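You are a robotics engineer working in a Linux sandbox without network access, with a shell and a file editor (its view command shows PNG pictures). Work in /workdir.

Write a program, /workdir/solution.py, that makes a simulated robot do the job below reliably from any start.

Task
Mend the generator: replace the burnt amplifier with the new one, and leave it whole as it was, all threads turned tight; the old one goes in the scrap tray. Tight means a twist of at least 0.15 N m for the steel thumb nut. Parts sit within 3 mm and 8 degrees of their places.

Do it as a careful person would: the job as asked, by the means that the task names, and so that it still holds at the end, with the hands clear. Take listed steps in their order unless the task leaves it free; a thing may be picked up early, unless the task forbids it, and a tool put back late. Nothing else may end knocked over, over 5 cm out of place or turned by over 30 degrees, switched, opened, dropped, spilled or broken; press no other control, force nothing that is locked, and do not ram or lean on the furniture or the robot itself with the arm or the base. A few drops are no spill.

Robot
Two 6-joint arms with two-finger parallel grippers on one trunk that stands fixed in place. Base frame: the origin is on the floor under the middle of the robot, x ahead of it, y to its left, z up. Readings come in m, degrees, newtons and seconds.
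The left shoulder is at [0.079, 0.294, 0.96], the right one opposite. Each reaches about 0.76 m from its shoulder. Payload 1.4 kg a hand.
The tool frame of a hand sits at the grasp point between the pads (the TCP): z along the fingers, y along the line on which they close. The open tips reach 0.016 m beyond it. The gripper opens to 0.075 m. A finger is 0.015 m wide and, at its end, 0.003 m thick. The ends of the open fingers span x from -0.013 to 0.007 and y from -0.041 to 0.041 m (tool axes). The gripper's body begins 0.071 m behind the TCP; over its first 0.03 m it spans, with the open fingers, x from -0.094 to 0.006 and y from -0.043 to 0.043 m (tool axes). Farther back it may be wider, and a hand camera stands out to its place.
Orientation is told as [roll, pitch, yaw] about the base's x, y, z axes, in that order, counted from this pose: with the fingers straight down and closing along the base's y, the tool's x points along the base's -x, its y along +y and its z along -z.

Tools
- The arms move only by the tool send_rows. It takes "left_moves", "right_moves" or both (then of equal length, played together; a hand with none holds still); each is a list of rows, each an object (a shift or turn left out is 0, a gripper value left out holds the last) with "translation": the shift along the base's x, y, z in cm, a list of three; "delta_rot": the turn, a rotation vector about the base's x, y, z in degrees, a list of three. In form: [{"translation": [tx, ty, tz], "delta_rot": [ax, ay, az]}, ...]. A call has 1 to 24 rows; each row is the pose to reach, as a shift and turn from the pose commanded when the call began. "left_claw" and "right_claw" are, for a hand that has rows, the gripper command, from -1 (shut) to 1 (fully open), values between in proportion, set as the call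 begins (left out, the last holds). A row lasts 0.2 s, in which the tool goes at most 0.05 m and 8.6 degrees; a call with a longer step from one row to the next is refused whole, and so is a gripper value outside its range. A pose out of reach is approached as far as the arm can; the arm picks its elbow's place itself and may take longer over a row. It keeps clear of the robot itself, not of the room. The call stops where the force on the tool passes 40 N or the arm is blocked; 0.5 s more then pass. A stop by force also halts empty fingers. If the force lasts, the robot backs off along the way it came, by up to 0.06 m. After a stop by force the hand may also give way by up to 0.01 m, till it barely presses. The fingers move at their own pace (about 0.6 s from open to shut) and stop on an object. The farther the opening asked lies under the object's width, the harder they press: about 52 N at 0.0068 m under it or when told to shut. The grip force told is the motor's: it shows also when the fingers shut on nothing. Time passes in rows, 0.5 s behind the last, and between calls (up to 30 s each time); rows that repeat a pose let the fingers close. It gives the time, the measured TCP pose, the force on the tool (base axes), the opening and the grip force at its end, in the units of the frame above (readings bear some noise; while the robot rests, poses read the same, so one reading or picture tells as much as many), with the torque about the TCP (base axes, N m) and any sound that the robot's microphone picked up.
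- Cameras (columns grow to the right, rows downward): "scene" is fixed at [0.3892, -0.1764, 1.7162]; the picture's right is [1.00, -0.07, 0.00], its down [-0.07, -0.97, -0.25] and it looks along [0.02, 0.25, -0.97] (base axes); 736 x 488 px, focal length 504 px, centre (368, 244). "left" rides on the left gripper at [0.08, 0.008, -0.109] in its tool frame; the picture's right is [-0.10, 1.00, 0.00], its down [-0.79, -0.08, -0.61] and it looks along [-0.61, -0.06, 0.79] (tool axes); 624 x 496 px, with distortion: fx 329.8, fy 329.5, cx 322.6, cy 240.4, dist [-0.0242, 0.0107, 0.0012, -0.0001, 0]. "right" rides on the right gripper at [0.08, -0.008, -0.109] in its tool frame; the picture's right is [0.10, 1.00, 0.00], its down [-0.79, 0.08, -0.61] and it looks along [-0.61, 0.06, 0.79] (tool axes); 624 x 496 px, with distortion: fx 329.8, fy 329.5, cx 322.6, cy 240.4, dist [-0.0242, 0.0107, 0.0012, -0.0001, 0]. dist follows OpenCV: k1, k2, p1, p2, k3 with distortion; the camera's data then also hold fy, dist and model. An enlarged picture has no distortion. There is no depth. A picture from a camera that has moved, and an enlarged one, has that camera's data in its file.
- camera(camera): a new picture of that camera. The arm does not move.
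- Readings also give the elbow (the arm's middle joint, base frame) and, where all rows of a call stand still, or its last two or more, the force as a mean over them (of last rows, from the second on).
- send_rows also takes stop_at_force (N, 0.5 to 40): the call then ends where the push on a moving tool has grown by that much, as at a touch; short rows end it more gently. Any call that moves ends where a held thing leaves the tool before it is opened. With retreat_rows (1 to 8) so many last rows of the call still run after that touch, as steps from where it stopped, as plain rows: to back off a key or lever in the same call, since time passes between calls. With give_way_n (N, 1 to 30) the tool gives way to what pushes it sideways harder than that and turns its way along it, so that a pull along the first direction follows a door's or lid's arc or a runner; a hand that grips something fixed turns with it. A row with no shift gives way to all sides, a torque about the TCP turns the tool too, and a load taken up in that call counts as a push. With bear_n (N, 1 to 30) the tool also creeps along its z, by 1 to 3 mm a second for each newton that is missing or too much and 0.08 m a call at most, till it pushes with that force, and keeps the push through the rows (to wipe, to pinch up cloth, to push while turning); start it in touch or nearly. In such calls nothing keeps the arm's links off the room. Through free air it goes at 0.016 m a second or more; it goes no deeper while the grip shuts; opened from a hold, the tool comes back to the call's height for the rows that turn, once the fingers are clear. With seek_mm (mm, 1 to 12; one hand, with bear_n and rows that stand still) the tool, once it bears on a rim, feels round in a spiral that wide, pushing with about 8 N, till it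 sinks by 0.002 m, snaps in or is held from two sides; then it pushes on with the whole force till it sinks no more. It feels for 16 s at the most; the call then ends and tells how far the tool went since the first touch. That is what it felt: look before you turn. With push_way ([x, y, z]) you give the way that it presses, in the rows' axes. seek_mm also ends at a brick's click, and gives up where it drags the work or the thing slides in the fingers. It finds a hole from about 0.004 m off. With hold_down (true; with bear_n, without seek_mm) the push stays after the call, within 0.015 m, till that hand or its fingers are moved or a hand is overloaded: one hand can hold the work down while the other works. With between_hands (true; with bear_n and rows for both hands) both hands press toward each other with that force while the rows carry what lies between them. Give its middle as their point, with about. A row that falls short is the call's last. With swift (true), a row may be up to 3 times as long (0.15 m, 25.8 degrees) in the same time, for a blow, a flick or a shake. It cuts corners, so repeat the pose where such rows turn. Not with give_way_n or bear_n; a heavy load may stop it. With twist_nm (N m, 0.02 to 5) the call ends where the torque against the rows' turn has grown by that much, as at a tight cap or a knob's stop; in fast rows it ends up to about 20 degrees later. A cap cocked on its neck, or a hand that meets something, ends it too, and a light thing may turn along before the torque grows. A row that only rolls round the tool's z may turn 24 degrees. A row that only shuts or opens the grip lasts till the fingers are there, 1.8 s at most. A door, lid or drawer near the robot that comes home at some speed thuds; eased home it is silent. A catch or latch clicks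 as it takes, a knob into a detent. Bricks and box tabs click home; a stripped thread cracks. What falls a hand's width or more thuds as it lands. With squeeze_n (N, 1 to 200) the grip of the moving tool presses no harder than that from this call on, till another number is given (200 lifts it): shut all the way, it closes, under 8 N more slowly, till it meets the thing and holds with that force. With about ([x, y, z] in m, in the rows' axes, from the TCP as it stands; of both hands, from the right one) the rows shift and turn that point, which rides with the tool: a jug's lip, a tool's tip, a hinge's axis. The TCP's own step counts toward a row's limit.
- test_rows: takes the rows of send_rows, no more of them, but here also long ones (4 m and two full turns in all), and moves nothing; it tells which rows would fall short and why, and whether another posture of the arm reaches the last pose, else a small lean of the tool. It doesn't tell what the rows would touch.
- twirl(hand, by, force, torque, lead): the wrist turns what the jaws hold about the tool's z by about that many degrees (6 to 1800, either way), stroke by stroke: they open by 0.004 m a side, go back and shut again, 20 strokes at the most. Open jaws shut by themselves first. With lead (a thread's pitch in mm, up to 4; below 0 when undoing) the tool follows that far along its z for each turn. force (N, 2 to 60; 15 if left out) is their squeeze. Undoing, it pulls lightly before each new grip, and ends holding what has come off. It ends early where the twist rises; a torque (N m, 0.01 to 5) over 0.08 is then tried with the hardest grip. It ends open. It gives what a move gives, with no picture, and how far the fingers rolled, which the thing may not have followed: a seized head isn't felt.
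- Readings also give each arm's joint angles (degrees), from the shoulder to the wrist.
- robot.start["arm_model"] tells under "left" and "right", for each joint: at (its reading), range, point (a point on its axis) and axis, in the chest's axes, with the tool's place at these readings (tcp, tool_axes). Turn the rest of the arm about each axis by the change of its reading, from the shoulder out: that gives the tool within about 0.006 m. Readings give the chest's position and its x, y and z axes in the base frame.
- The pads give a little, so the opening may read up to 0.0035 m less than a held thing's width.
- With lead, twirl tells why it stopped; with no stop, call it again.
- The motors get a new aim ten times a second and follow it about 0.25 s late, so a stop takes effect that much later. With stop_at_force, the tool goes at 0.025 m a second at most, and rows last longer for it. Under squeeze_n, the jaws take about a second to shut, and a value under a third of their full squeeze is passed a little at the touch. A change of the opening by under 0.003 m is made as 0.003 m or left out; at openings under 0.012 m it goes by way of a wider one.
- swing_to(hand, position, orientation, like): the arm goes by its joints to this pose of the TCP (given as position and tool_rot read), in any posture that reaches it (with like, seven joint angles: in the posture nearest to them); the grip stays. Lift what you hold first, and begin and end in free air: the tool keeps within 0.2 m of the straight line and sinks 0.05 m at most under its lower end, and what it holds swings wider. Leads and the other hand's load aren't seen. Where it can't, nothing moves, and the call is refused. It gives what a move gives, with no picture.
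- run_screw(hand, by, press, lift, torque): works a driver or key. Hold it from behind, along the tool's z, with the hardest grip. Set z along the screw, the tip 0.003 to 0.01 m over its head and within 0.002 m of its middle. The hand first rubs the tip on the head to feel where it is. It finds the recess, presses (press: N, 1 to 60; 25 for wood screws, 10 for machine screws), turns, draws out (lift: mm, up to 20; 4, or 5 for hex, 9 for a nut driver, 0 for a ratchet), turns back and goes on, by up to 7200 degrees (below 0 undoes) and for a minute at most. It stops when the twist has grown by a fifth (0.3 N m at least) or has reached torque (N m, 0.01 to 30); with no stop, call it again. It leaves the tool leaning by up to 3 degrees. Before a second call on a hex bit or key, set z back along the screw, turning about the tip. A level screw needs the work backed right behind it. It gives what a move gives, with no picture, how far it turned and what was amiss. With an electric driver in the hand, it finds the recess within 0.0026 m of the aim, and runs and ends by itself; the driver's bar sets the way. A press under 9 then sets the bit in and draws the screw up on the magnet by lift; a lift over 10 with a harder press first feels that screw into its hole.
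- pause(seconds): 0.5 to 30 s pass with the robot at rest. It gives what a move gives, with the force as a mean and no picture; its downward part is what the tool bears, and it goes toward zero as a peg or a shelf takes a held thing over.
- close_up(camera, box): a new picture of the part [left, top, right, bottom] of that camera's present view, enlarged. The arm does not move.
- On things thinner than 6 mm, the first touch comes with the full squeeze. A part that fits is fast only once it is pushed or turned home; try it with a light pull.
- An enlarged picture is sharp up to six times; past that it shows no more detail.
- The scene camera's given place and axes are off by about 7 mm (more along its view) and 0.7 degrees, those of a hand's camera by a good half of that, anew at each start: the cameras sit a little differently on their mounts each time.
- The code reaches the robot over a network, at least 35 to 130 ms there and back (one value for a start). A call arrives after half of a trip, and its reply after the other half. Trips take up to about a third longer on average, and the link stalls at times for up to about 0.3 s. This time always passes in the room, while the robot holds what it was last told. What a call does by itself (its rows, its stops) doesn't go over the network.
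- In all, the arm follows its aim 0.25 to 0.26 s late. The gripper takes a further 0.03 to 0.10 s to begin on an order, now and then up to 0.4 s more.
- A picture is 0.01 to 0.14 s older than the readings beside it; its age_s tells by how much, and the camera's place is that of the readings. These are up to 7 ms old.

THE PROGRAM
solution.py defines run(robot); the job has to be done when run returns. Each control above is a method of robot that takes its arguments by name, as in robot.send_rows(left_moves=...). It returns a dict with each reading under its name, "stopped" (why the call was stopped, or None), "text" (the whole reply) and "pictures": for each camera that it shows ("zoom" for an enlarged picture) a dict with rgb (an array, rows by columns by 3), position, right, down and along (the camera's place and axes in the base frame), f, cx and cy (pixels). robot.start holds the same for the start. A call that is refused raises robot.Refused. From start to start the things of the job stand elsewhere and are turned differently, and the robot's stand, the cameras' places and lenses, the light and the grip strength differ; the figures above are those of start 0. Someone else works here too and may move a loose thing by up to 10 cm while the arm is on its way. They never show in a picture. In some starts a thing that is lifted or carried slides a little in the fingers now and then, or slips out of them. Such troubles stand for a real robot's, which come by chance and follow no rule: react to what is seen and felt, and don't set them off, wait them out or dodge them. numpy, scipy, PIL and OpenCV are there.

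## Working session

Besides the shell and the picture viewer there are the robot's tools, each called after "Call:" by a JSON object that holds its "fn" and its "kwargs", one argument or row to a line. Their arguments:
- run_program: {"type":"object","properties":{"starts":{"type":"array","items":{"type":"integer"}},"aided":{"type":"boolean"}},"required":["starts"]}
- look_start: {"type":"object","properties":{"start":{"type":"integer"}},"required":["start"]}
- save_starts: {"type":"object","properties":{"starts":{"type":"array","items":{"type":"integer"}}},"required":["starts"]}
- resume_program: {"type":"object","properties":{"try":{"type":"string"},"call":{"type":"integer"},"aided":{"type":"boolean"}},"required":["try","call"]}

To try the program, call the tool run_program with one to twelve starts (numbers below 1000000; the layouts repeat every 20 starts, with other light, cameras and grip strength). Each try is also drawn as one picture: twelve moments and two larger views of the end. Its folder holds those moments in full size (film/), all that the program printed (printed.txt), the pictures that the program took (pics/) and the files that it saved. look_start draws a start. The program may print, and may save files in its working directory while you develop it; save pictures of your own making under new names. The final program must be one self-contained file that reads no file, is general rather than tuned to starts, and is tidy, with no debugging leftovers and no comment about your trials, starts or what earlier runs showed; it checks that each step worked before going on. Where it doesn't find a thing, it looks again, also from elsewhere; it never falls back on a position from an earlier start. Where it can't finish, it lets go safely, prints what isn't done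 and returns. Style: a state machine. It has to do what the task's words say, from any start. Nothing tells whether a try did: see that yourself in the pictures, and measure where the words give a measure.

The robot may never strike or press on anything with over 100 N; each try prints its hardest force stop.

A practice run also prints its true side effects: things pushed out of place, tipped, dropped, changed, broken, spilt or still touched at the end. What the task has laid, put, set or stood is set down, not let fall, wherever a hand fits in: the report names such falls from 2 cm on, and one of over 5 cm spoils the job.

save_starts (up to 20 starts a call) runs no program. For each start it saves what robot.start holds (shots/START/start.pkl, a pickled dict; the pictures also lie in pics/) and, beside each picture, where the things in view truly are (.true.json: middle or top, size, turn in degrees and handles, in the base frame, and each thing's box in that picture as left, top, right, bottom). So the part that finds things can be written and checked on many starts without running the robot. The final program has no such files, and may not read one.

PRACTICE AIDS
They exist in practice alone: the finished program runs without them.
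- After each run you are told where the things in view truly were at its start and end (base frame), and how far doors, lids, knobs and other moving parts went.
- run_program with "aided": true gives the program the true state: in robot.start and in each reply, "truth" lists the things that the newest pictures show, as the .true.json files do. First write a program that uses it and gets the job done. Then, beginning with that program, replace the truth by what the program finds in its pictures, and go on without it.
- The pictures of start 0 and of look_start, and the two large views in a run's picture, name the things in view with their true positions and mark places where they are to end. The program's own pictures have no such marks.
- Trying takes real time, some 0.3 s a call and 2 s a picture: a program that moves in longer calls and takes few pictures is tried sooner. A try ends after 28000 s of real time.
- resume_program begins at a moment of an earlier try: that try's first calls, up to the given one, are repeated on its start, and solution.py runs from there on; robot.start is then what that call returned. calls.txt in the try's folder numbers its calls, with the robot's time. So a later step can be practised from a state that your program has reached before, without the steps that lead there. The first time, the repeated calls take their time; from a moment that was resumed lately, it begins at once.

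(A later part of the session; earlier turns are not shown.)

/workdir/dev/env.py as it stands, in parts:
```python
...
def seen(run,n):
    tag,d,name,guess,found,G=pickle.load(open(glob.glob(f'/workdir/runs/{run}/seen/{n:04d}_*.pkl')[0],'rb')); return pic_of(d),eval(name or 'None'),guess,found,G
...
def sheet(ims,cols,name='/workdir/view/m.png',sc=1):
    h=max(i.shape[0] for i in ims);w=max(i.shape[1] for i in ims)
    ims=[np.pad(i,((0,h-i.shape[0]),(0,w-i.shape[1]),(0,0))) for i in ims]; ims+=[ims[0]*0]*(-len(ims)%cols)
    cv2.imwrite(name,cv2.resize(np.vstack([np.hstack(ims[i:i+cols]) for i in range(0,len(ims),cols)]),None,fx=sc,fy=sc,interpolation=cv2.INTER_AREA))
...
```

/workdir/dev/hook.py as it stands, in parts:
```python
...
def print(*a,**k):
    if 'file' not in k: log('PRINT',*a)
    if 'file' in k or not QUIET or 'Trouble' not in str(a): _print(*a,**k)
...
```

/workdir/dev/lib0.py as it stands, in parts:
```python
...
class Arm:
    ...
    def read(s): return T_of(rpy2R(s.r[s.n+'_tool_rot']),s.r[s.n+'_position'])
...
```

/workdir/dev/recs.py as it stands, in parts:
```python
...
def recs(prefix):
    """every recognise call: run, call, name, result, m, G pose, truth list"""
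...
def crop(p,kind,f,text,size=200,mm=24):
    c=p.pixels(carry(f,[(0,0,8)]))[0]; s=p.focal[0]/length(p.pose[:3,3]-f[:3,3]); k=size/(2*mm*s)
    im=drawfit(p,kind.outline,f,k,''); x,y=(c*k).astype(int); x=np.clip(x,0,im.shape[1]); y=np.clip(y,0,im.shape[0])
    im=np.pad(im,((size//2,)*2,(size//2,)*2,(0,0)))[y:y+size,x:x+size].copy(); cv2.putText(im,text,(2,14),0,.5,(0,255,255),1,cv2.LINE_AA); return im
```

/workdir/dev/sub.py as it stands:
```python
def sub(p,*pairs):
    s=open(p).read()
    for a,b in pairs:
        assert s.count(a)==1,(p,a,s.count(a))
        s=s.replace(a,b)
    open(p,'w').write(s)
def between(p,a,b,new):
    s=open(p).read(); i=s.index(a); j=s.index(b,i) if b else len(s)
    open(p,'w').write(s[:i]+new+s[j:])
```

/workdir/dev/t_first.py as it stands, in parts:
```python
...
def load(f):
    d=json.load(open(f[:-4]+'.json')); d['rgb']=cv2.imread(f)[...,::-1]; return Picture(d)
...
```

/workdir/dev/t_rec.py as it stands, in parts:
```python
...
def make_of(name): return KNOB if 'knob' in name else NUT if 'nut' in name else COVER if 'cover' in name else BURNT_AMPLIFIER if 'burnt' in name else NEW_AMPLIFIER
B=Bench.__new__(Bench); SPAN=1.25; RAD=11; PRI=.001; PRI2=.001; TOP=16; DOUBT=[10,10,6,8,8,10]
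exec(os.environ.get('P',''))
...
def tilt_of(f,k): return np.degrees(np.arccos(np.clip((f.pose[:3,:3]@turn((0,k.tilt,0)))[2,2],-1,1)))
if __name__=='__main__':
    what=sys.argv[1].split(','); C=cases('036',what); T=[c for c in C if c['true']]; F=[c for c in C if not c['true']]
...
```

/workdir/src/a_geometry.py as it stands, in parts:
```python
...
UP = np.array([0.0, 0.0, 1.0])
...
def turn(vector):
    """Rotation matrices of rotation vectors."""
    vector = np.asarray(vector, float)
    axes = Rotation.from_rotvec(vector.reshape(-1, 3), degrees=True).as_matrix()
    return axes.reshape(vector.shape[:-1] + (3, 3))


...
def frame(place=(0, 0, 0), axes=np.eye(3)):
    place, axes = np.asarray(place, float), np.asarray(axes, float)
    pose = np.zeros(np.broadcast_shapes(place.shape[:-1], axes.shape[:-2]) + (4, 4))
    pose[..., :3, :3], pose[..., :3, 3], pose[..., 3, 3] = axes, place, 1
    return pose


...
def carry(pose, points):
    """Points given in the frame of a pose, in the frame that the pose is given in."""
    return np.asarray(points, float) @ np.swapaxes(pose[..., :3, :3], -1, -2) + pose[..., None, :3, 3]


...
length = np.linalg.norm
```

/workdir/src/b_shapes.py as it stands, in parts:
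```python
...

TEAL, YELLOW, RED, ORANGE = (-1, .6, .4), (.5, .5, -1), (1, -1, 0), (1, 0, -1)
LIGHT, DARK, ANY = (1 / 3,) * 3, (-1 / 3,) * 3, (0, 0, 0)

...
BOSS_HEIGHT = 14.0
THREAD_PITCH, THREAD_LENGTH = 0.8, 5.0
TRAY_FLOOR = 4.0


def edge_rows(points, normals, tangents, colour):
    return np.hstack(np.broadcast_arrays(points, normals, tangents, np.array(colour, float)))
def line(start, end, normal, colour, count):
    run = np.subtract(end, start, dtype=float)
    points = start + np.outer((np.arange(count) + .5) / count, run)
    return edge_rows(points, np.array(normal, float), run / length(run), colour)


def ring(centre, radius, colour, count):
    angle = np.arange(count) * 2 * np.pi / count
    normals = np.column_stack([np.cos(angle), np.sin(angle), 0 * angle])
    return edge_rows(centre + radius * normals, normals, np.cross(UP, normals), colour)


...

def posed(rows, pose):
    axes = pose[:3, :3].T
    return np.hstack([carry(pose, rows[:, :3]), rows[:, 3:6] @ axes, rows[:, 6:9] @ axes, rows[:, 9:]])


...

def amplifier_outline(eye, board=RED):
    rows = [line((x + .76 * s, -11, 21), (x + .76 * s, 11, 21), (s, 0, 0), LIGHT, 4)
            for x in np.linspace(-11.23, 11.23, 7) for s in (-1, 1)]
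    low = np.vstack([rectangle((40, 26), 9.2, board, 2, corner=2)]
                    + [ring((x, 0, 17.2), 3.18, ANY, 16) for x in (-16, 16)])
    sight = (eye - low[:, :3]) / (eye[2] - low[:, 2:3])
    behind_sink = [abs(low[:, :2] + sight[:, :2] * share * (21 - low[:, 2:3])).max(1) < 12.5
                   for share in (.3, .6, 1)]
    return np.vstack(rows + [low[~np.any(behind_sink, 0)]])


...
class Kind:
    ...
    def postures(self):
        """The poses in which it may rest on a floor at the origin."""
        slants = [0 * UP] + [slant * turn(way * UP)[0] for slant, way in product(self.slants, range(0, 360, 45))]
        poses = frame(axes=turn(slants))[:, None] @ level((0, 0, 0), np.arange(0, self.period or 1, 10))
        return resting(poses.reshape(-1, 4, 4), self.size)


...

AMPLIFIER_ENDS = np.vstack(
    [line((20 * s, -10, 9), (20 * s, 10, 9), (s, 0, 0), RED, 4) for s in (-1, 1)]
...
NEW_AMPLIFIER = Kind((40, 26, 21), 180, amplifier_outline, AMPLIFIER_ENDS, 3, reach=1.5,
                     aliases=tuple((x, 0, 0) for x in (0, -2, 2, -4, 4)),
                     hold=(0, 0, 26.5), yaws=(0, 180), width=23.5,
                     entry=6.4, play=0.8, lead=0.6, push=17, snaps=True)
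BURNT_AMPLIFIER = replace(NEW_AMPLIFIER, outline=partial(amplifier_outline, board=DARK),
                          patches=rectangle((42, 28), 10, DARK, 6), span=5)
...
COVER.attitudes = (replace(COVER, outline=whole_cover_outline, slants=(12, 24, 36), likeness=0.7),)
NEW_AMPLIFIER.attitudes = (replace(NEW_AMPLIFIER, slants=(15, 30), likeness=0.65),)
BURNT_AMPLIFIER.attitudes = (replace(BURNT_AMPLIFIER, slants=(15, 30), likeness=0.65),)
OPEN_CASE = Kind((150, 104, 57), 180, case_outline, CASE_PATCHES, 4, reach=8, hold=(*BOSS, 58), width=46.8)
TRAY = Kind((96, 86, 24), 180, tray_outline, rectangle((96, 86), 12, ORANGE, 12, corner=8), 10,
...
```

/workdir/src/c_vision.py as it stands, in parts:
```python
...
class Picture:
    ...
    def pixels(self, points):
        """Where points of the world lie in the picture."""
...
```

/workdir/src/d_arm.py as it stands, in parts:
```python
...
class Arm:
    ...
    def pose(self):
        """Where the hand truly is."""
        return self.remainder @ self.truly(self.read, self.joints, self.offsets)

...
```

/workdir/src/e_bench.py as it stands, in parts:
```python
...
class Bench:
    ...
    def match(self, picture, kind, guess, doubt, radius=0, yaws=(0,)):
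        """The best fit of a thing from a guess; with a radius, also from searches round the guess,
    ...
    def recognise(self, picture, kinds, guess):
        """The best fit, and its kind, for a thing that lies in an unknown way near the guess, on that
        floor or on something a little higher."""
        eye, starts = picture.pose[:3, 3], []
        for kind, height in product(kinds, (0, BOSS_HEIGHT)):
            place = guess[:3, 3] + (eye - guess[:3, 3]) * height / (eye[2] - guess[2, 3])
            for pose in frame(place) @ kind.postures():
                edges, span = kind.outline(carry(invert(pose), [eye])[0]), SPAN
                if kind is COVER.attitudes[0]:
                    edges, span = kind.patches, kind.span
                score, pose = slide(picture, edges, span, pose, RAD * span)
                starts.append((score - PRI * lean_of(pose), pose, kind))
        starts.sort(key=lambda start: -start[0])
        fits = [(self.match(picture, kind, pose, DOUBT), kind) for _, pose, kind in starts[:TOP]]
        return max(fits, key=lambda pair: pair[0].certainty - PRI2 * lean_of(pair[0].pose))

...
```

View /workdir/view/m.png

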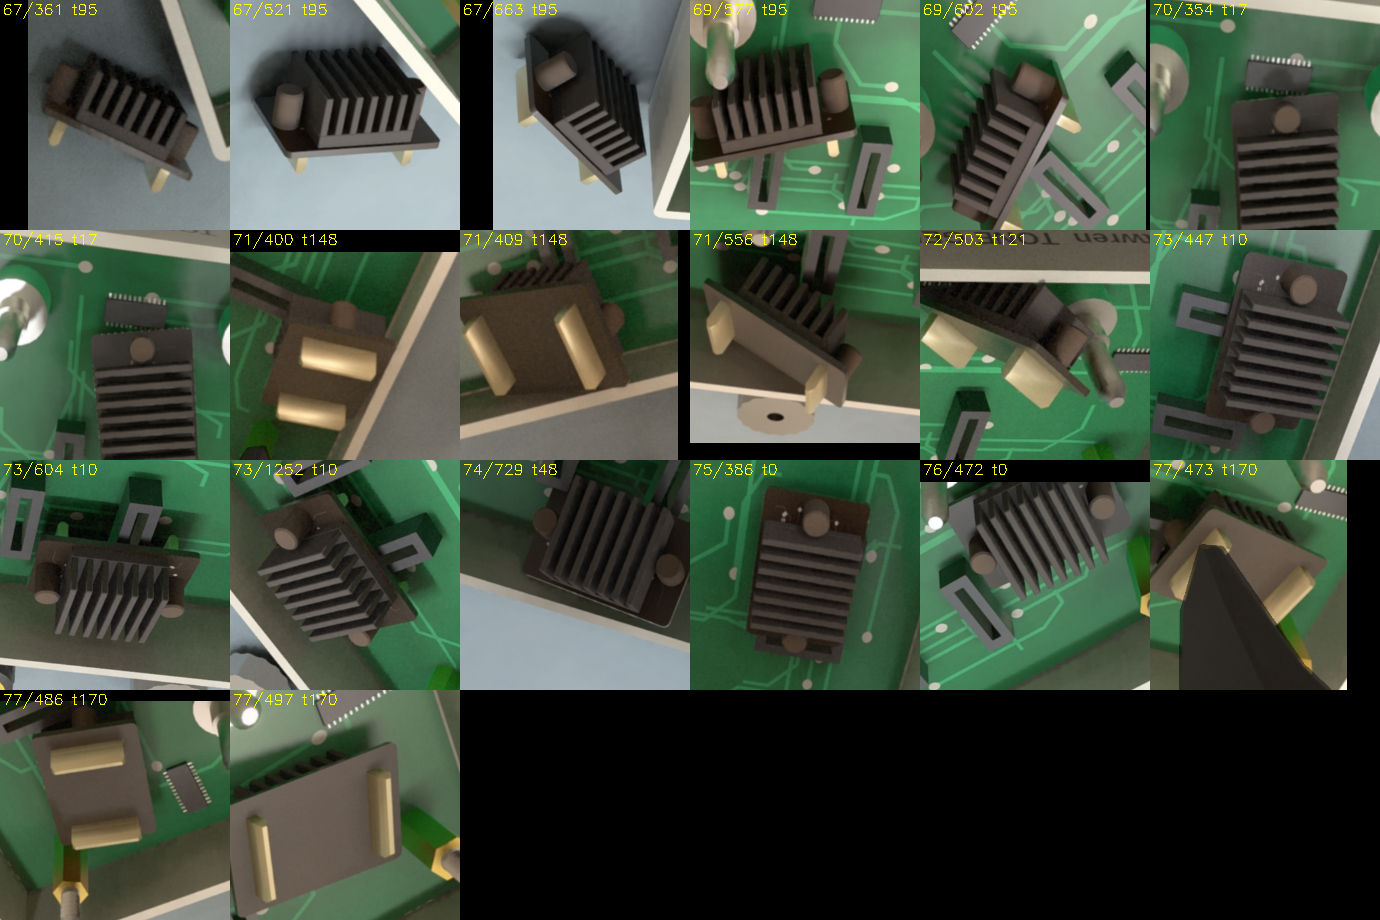

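```bash
cd /workdir && python3 - <<'E'
exec(open('dev/sub.py').read())
sub('src/b_shapes.py',
('''def posed(rows, pose):''','''def block(corners, colour, eye, spacing=1.5):
    """The outline of a box, given by its lowest and highest corner, as seen from the eye."""
    shows, rows = np.array([eye < corners[0], eye > corners[1]]), []
    for axes, sides in product(([1, 2], [2, 0], [0, 1]), product((0, 1), repeat=2)):
        if shows[sides, axes].sum() == 1:
            ends, normal = corners.copy(), np.zeros(3)
            ends[:, axes], normal[axes] = corners[sides, axes], np.subtract(sides, .5) * 2 ** .5
            rows.append(line(*ends, normal, colour, max(int(length(ends[1] - ends[0]) / spacing), 1)))
    return np.vstack(rows)


def clear_of(boxes, rows, eye):
    """The edges beside which the eye looks past all the boxes."""
    spans = np.sort((boxes[:, :, None] - eye) / (rows[:, :3] + 0.5 * rows[:, 3:6] - eye + 1e-9), axis=1)
    return rows[(spans[:, 0].max(-1) > spans[:, 1].min(-1)).all(0)]


def posed(rows, pose):'''),
('''def amplifier_outline(eye, board=RED):
    rows = [line((x + .76 * s, -11, 21), (x + .76 * s, 11, 21), (s, 0, 0), LIGHT, 4)
            for x in np.linspace(-11.23, 11.23, 7) for s in (-1, 1)]
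''','''def fin_edges(start, end, count):
    """Both edges of each of the seven fins of the heat sink, between two points in y and z."""
    return np.vstack([line((x + .76 * s, *start), (x + .76 * s, *end), (s, 0, 0), LIGHT, count)
                      for x in np.linspace(-11.23, 11.23, 7) for s in (-1, 1)])


FIN_TOPS, FIN_ENDS = fin_edges((-11, 21), (11, 21), 4), [fin_edges((y, 13), (y, 21), 2) for y in (-11.75, 11.75)]


def amplifier_outline(eye, board=RED):
'''),
('''    return np.vstack(rows + [low[~np.any(behind_sink, 0)]])
''','''    return np.vstack([FIN_TOPS, low[~np.any(behind_sink, 0)]])


def whole_amplifier_outline(eye):
    sight = eye / length(eye)
    body = np.vstack([block(box, ANY, eye) for box in AMPLIFIER_BOXES[:2]])
    blades = np.vstack([block(box, YELLOW, eye) for box in AMPLIFIER_BOXES[2:]])
    rows = [clear_of(AMPLIFIER_BOXES, body, eye), blades if sight[2] < 0 else clear_of(AMPLIFIER_BOXES, blades, eye)]
    if sight[2] > 0.3:
        rows.append(FIN_TOPS)
    if abs(sight[1]) > max(0.5, -sight[2]):
        rows.append(FIN_ENDS[int(sight[1] > 0)])
    return np.vstack(rows)
'''),
('''TRAY_FLOOR = 4.0
''','''TRAY_FLOOR = 4.0
AMPLIFIER_BOXES = np.array([[(-20, -13, 7.6), (20, 13, 9.2)], [(-12, -11.75, 9.2), (12, 11.75, 21)],
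                            [(-14.7, -9, 0), (-12.3, 9, 7.6)], [(12.3, -9, 0), (14.7, 9, 7.6)]])
'''),
('''NEW_AMPLIFIER.attitudes = (replace(NEW_AMPLIFIER, slants=(15, 30), likeness=0.65),)
BURNT_AMPLIFIER.attitudes = (replace(BURNT_AMPLIFIER, slants=(15, 30), likeness=0.65),)
''','''NEW_AMPLIFIER.attitudes = BURNT_AMPLIFIER.attitudes = toppled_amplifier()
'''),
('''AMPLIFIER_ENDS = np''','''def toppled_amplifier():
    kind = replace(NEW_AMPLIFIER, outline=whole_amplifier_outline, reach=3, rough=0.5, aliases=((0, 0, 0),),
                   slants=(25, 50), patches=ring((0, 0, 12), 15, ANY, 16), span=8)
    lying = lambda place, tilt, **changes: replace(
        kind, tilt=tilt, outline=partial(outline_at, frame(place, turn((0, tilt, 0)) @ turn(90 * UP)), kind.outline),
        width=40, **changes)
    return (kind, lying((-8.4, 0, 13), 90, period=360, size=(21, 40, 26), hold=(0, 0, 24)),
            lying((0, 0, 21), 180, size=(26, 40, 21), hold=(0, 0, 23)))


AMPLIFIER_ENDS = np'''))
E
cat > dev/t_amp.py <<'E'
exec(open('/workdir/dev/t_rec.py').read().split("if __name__")[0])
def amps():
    C=[]; done=set(); rng=np.random.default_rng(0)
    for c in recs('036'):
        if 'burnt' not in c['name'] or not c['truth']: continue
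        p,k,g,f,G=seen(c['run'],c['n']); W=carry(G,np.array([c['truth'][0][0]],float)); s=p.focal[0]/length(p.pose[:3,3]-W[0]); px=p.pixels(W)[0]
        if s<4 or (px<20*s).any() or (px>p.size-20*s).any(): continue
        key=(c['run'],tuple(np.round(p.pose[:3,3]/40)))
        if key in done or sum(k_[0]==c['run'] for k_ in done)>2: continue
        done.add(key); c['guess']=frame(W[0]*(1,1,0)+(0,0,8 if W[0,2]>18 else 0)); C.append(c)
    return C
def one(c):
    p=seen(c['run'],c['n'])[0]; t=time.process_time(); f,k=B.recognise(p,BURNT_AMPLIFIER.attitudes,c['guess'])
    return f,[a is k for a in BURNT_AMPLIFIER.attitudes].index(True),time.process_time()-t
if __name__=='__main__':
    if not os.path.exists('/tmp/amps.pkl'): pickle.dump(amps(),open('/tmp/amps.pkl','wb'))
    C=pickle.load(open('/tmp/amps.pkl','rb'))
    with Pool(2) as P: R=P.map(one,C)
    ims=[]
    for c,(f,i,t) in zip(C,R):
        k=BURNT_AMPLIFIER.attitudes[i]; ims.append(crop(seen(c['run'],c['n'])[0],k,f.pose,f"{c['run'][-2:]}/{c['n']} {f.certainty:.2f} {tilt_of(f,k):.0f}/{c['truth'][0][2]} z{f.pose[2,3]:.0f}",230,32))
    print([(round(f.certainty,2),round(tilt_of(f,BURNT_AMPLIFIER.attitudes[i])-c['truth'][0][2])) for c,(f,i,t) in zip(C,R)],np.mean([r[2] for r in R])); sheet(ims,6)
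E
export OMP_NUM_THREADS=1 OPENBLAS_NUM_THREADS=1; time P='SPAN=2;RAD=6' python3 dev/t_amp.py
```

```text
[(np.float64(0.56), 5), (np.float64(0.47), 34), (np.float64(0.54), 10), (np.float64(0.61), -44), (np.float64(0.54), 12), (np.float64(0.39), -19), (np.float64(0.66), 75), (np.float64(0.49), 5), (np.float64(0.72), -13), (np.float64(0.53), -93), (np.float64(0.49), 5), (np.float64(0.35), -103), (np.float64(0.45), -32), (np.float64(0.5), 5), (np.float64(0.61), -5), (np.float64(0.88), 2), (np.float64(0.66), -2), (np.float64(0.7), 9), (np.float64(0.53), 37), (np.float64(0.54), -24), (np.float64(0.43), 24), (np.float64(0.86), 1), (np.float64(0.89), 1), (np.float64(0.82), 4), (np.float64(0.59), 52), (np.float64(0.53), 25), (np.float64(0.5), 86), (np.float64(0.51), -82), (np.float64(0.69), 4), (np.float64(0.67), 2)] 8.812709297933335
real	2m27.359s
user	4m27.528s
sys	0m1.818s
```

View /workdir/view/m.png

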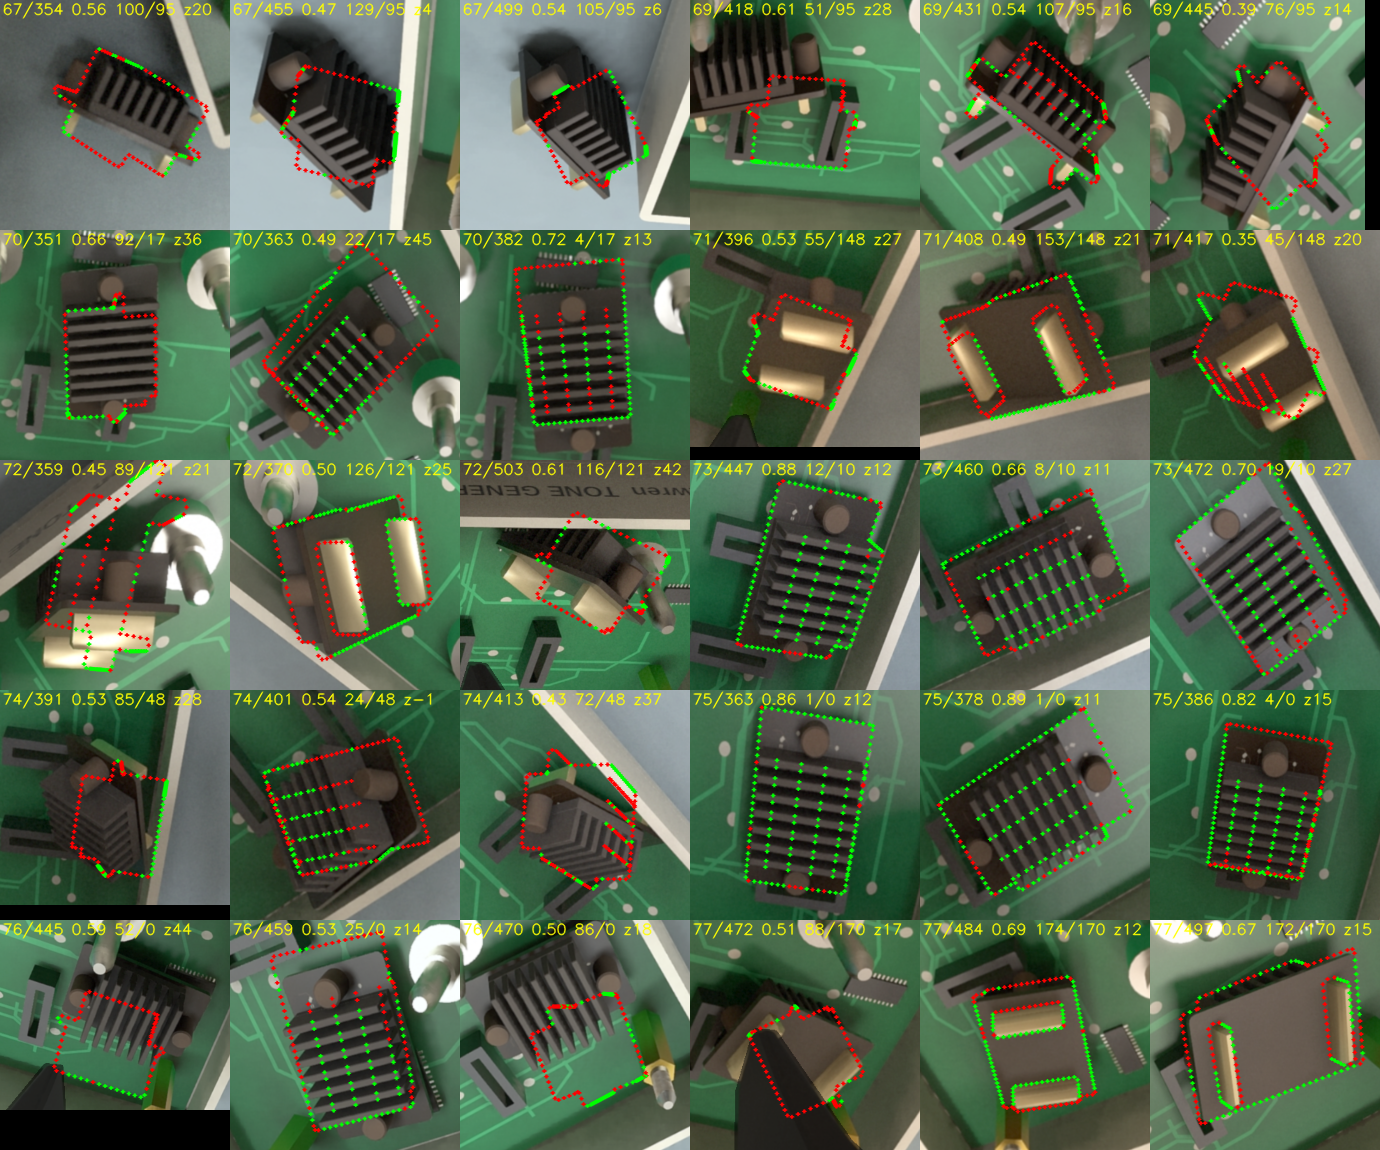

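```bash
cd /workdir && python3 - <<'E'
exec(open('dev/sub.py').read())
sub('src/b_shapes.py',
('''TEAL, YELLOW, RED, ORANGE = (-1, .6, .4), (.5, .5, -1), (1, -1, 0), (1, 0, -1)
''','''TEAL, YELLOW, RED, ORANGE, BROWN = (-1, .6, .4), (.5, .5, -1), (1, -1, 0), (1, 0, -1), (.5, -1, 0)
'''),
("block(box, ANY, eye) for box in AMPLIFIER_BOXES[:2]","block(box, BROWN, eye, 2) for box in AMPLIFIER_BOXES[:2]"),
("block(box, YELLOW, eye) for box","block(box, YELLOW, eye, 2) for box"),
("np.arange(0, self.period or 1, 10))","np.arange(0, self.period or 1, 15))"))
sub('src/e_bench.py',("product(kinds, (0, BOSS_HEIGHT))","product(kinds, HEIGHTS)"))
sub('dev/t_rec.py',("SPAN=1.25;","HEIGHTS=(0,14); SPAN=1.25;"))
sub('dev/t_amp.py',("(round(f.certainty,2)","(round(float(f.certainty),2)"))
E
export OMP_NUM_THREADS=1 OPENBLAS_NUM_THREADS=1; time P='SPAN=2;RAD=11;HEIGHTS=(3,);TOP=24' python3 dev/t_amp.py
```

```text
[(0.62, -1), (0.5, 35), (0.55, 0), (0.39, 27), (0.58, -2), (0.67, -1), (0.65, -12), (0.65, -7), (0.85, 15), (0.5, 9), (0.54, 2), (0.47, 13), (0.45, 3), (0.49, 5), (0.58, 4), (0.91, 1), (0.68, -6), (0.68, 11), (0.64, 0), (0.45, -23), (0.45, -26), (0.78, 5), (0.87, 1), (0.66, 8), (0.6, 28), (0.71, 2), (0.55, 18), (0.7, 1), (0.72, 3), (0.69, 2)] 6.706181908400001
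real	1m48.828s
user	3m20.610s
sys	0m1.501s
```

View /workdir/view/m.png

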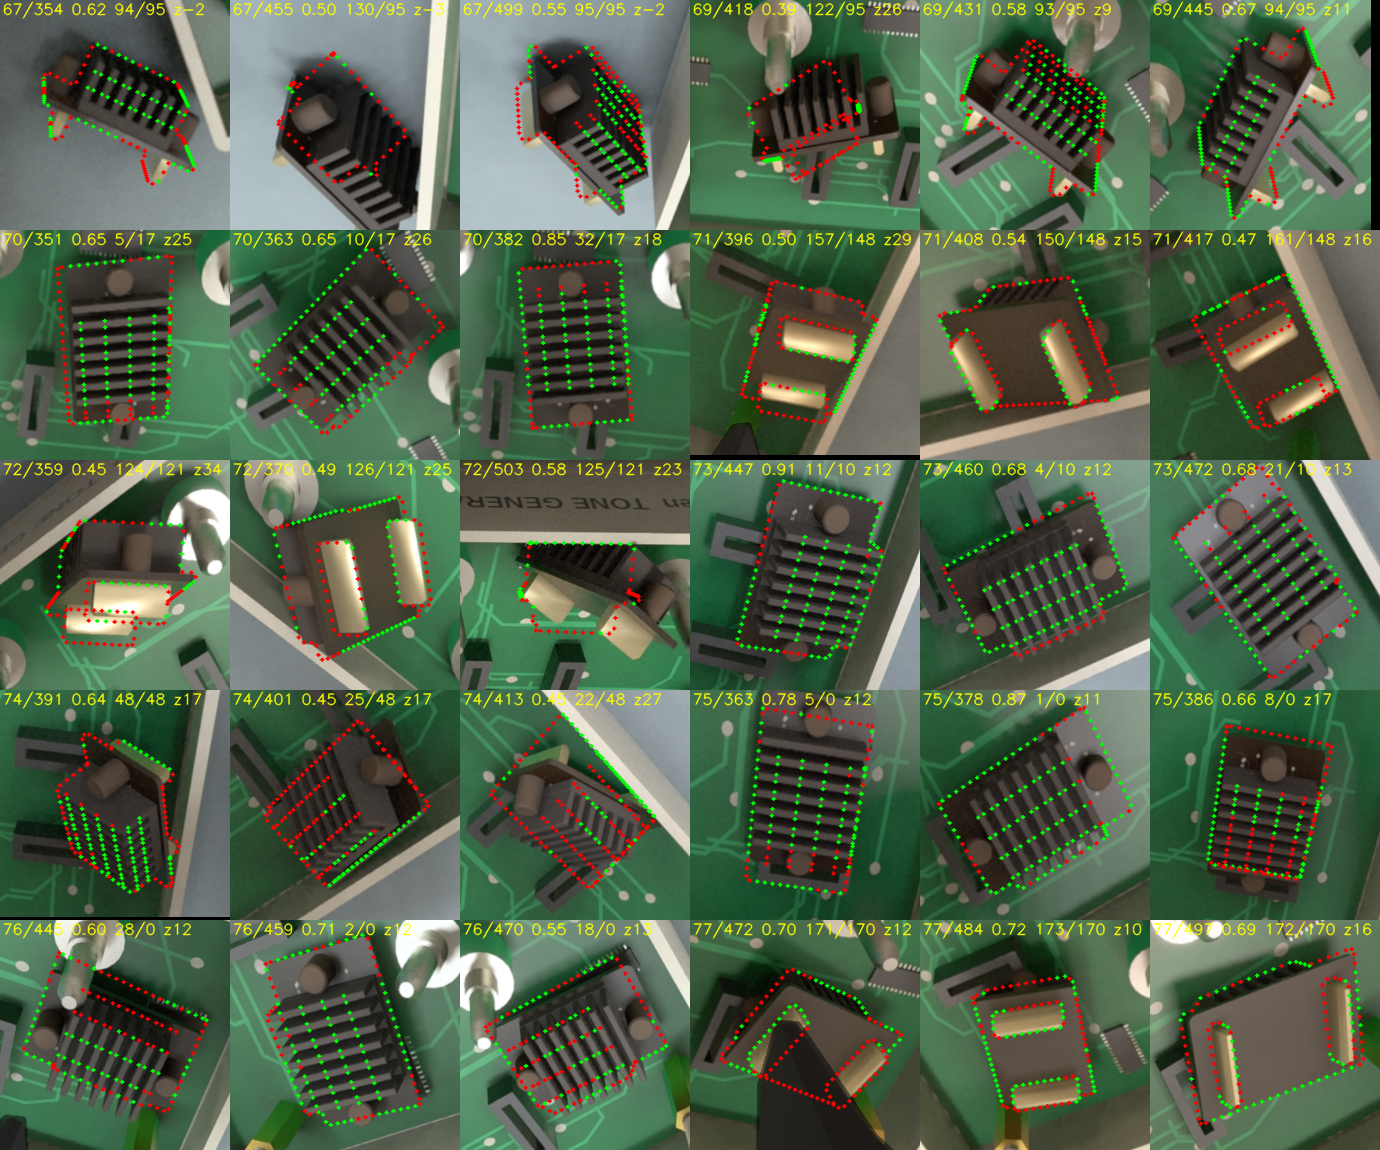

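```bash
cd /workdir && cat > /tmp/a.py <<'E'
exec(open('/workdir/dev/t_amp.py').read().split("if __name__")[0])
C=pickle.load(open('/tmp/amps.pkl','rb')); C=[C[i] for i in (0,2,4,5,9,10,11,12,13,14,18,27,28,29)]
with Pool(2) as P: R=P.map(one,C)
pics=[seen(c['run'],c['n'])[0] for c in C]
def score(x,t,l,zb,z0=0):
    AMPLIFIER_BOXES[0,0,2]=zb
    for i,s in ((2,-1),(3,1)): AMPLIFIER_BOXES[i]=[(s*x-t,-l,z0),(s*x+t,l,zb)]
    return np.mean([B.match(p,BURNT_AMPLIFIER.attitudes[i],f.pose,[10,10,6,8,8,10]).matched for p,(f,i,_) in zip(pics,R)])
best=[12,1.2,9,7.6,0]
for rnd in range(2):
  for j,vals in enumerate(((11,11.5,12,12.5,13),(.7,.95,1.2,1.5),(7,7.5,8,8.5,9),(6.8,7.2,7.6,8),(-.5,0,.5,1))):
    s=[score(*(best[:j]+[v]+best[j+1:])) for v in vals]; best[j]=vals[int(np.argmax(s))]; print(j,np.round(np.array(s)*100))
print(best)
E
export OMP_NUM_THREADS=1 OPENBLAS_NUM_THREADS=1; time P='SPAN=2;RAD=11;HEIGHTS=(3,);TOP=24' python3 /tmp/a.py
```

```text
Traceback (most recent call last):
  File "/tmp/a.py", line 1, in <module>
    exec(open('/workdir/dev/t_amp.py').read().split("if __name__")[0])
    ~~~~^^^^^^^^^^^^^^^^^^^^^^^^^^^^^^^^^^^^^^^^^^^^^^^^^^^^^^^^^^^^^^
  File "<string>", line 1
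    exec(open('/workdir/dev/t_rec.py').read().split("
                                                    ^
SyntaxError: unterminated string literal (detected at line 1)

real	0m0.043s
user	0m0.039s
sys	0m0.000s
```

```bash
cd /workdir && sed -i '1s/.*/exec(open("\/workdir\/dev\/t_amp.py").read().split("\\nif __name__")[0])/' /tmp/a.py && export OMP_NUM_THREADS=1 OPENBLAS_NUM_THREADS=1; time P='SPAN=2;RAD=11;HEIGHTS=(3,);TOP=24' python3 /tmp/a.py
```

```text
0 [55. 56. 56. 59. 60.]
1 [62. 63. 60. 59.]
2 [58. 58. 60. 62. 63.]
3 [62. 63. 63. 60.]
4 [62. 63. 63. 61.]
0 [55. 57. 58. 61. 63.]
1 [62. 63. 63. 60.]
2 [59. 59. 60. 63. 63.]
3 [62. 63. 63. 60.]
4 [62. 63. 63. 61.]
[13, 0.95, 9, 7.2, 0]
real	1m10.253s
user	1m51.904s
sys	0m1.702s
```

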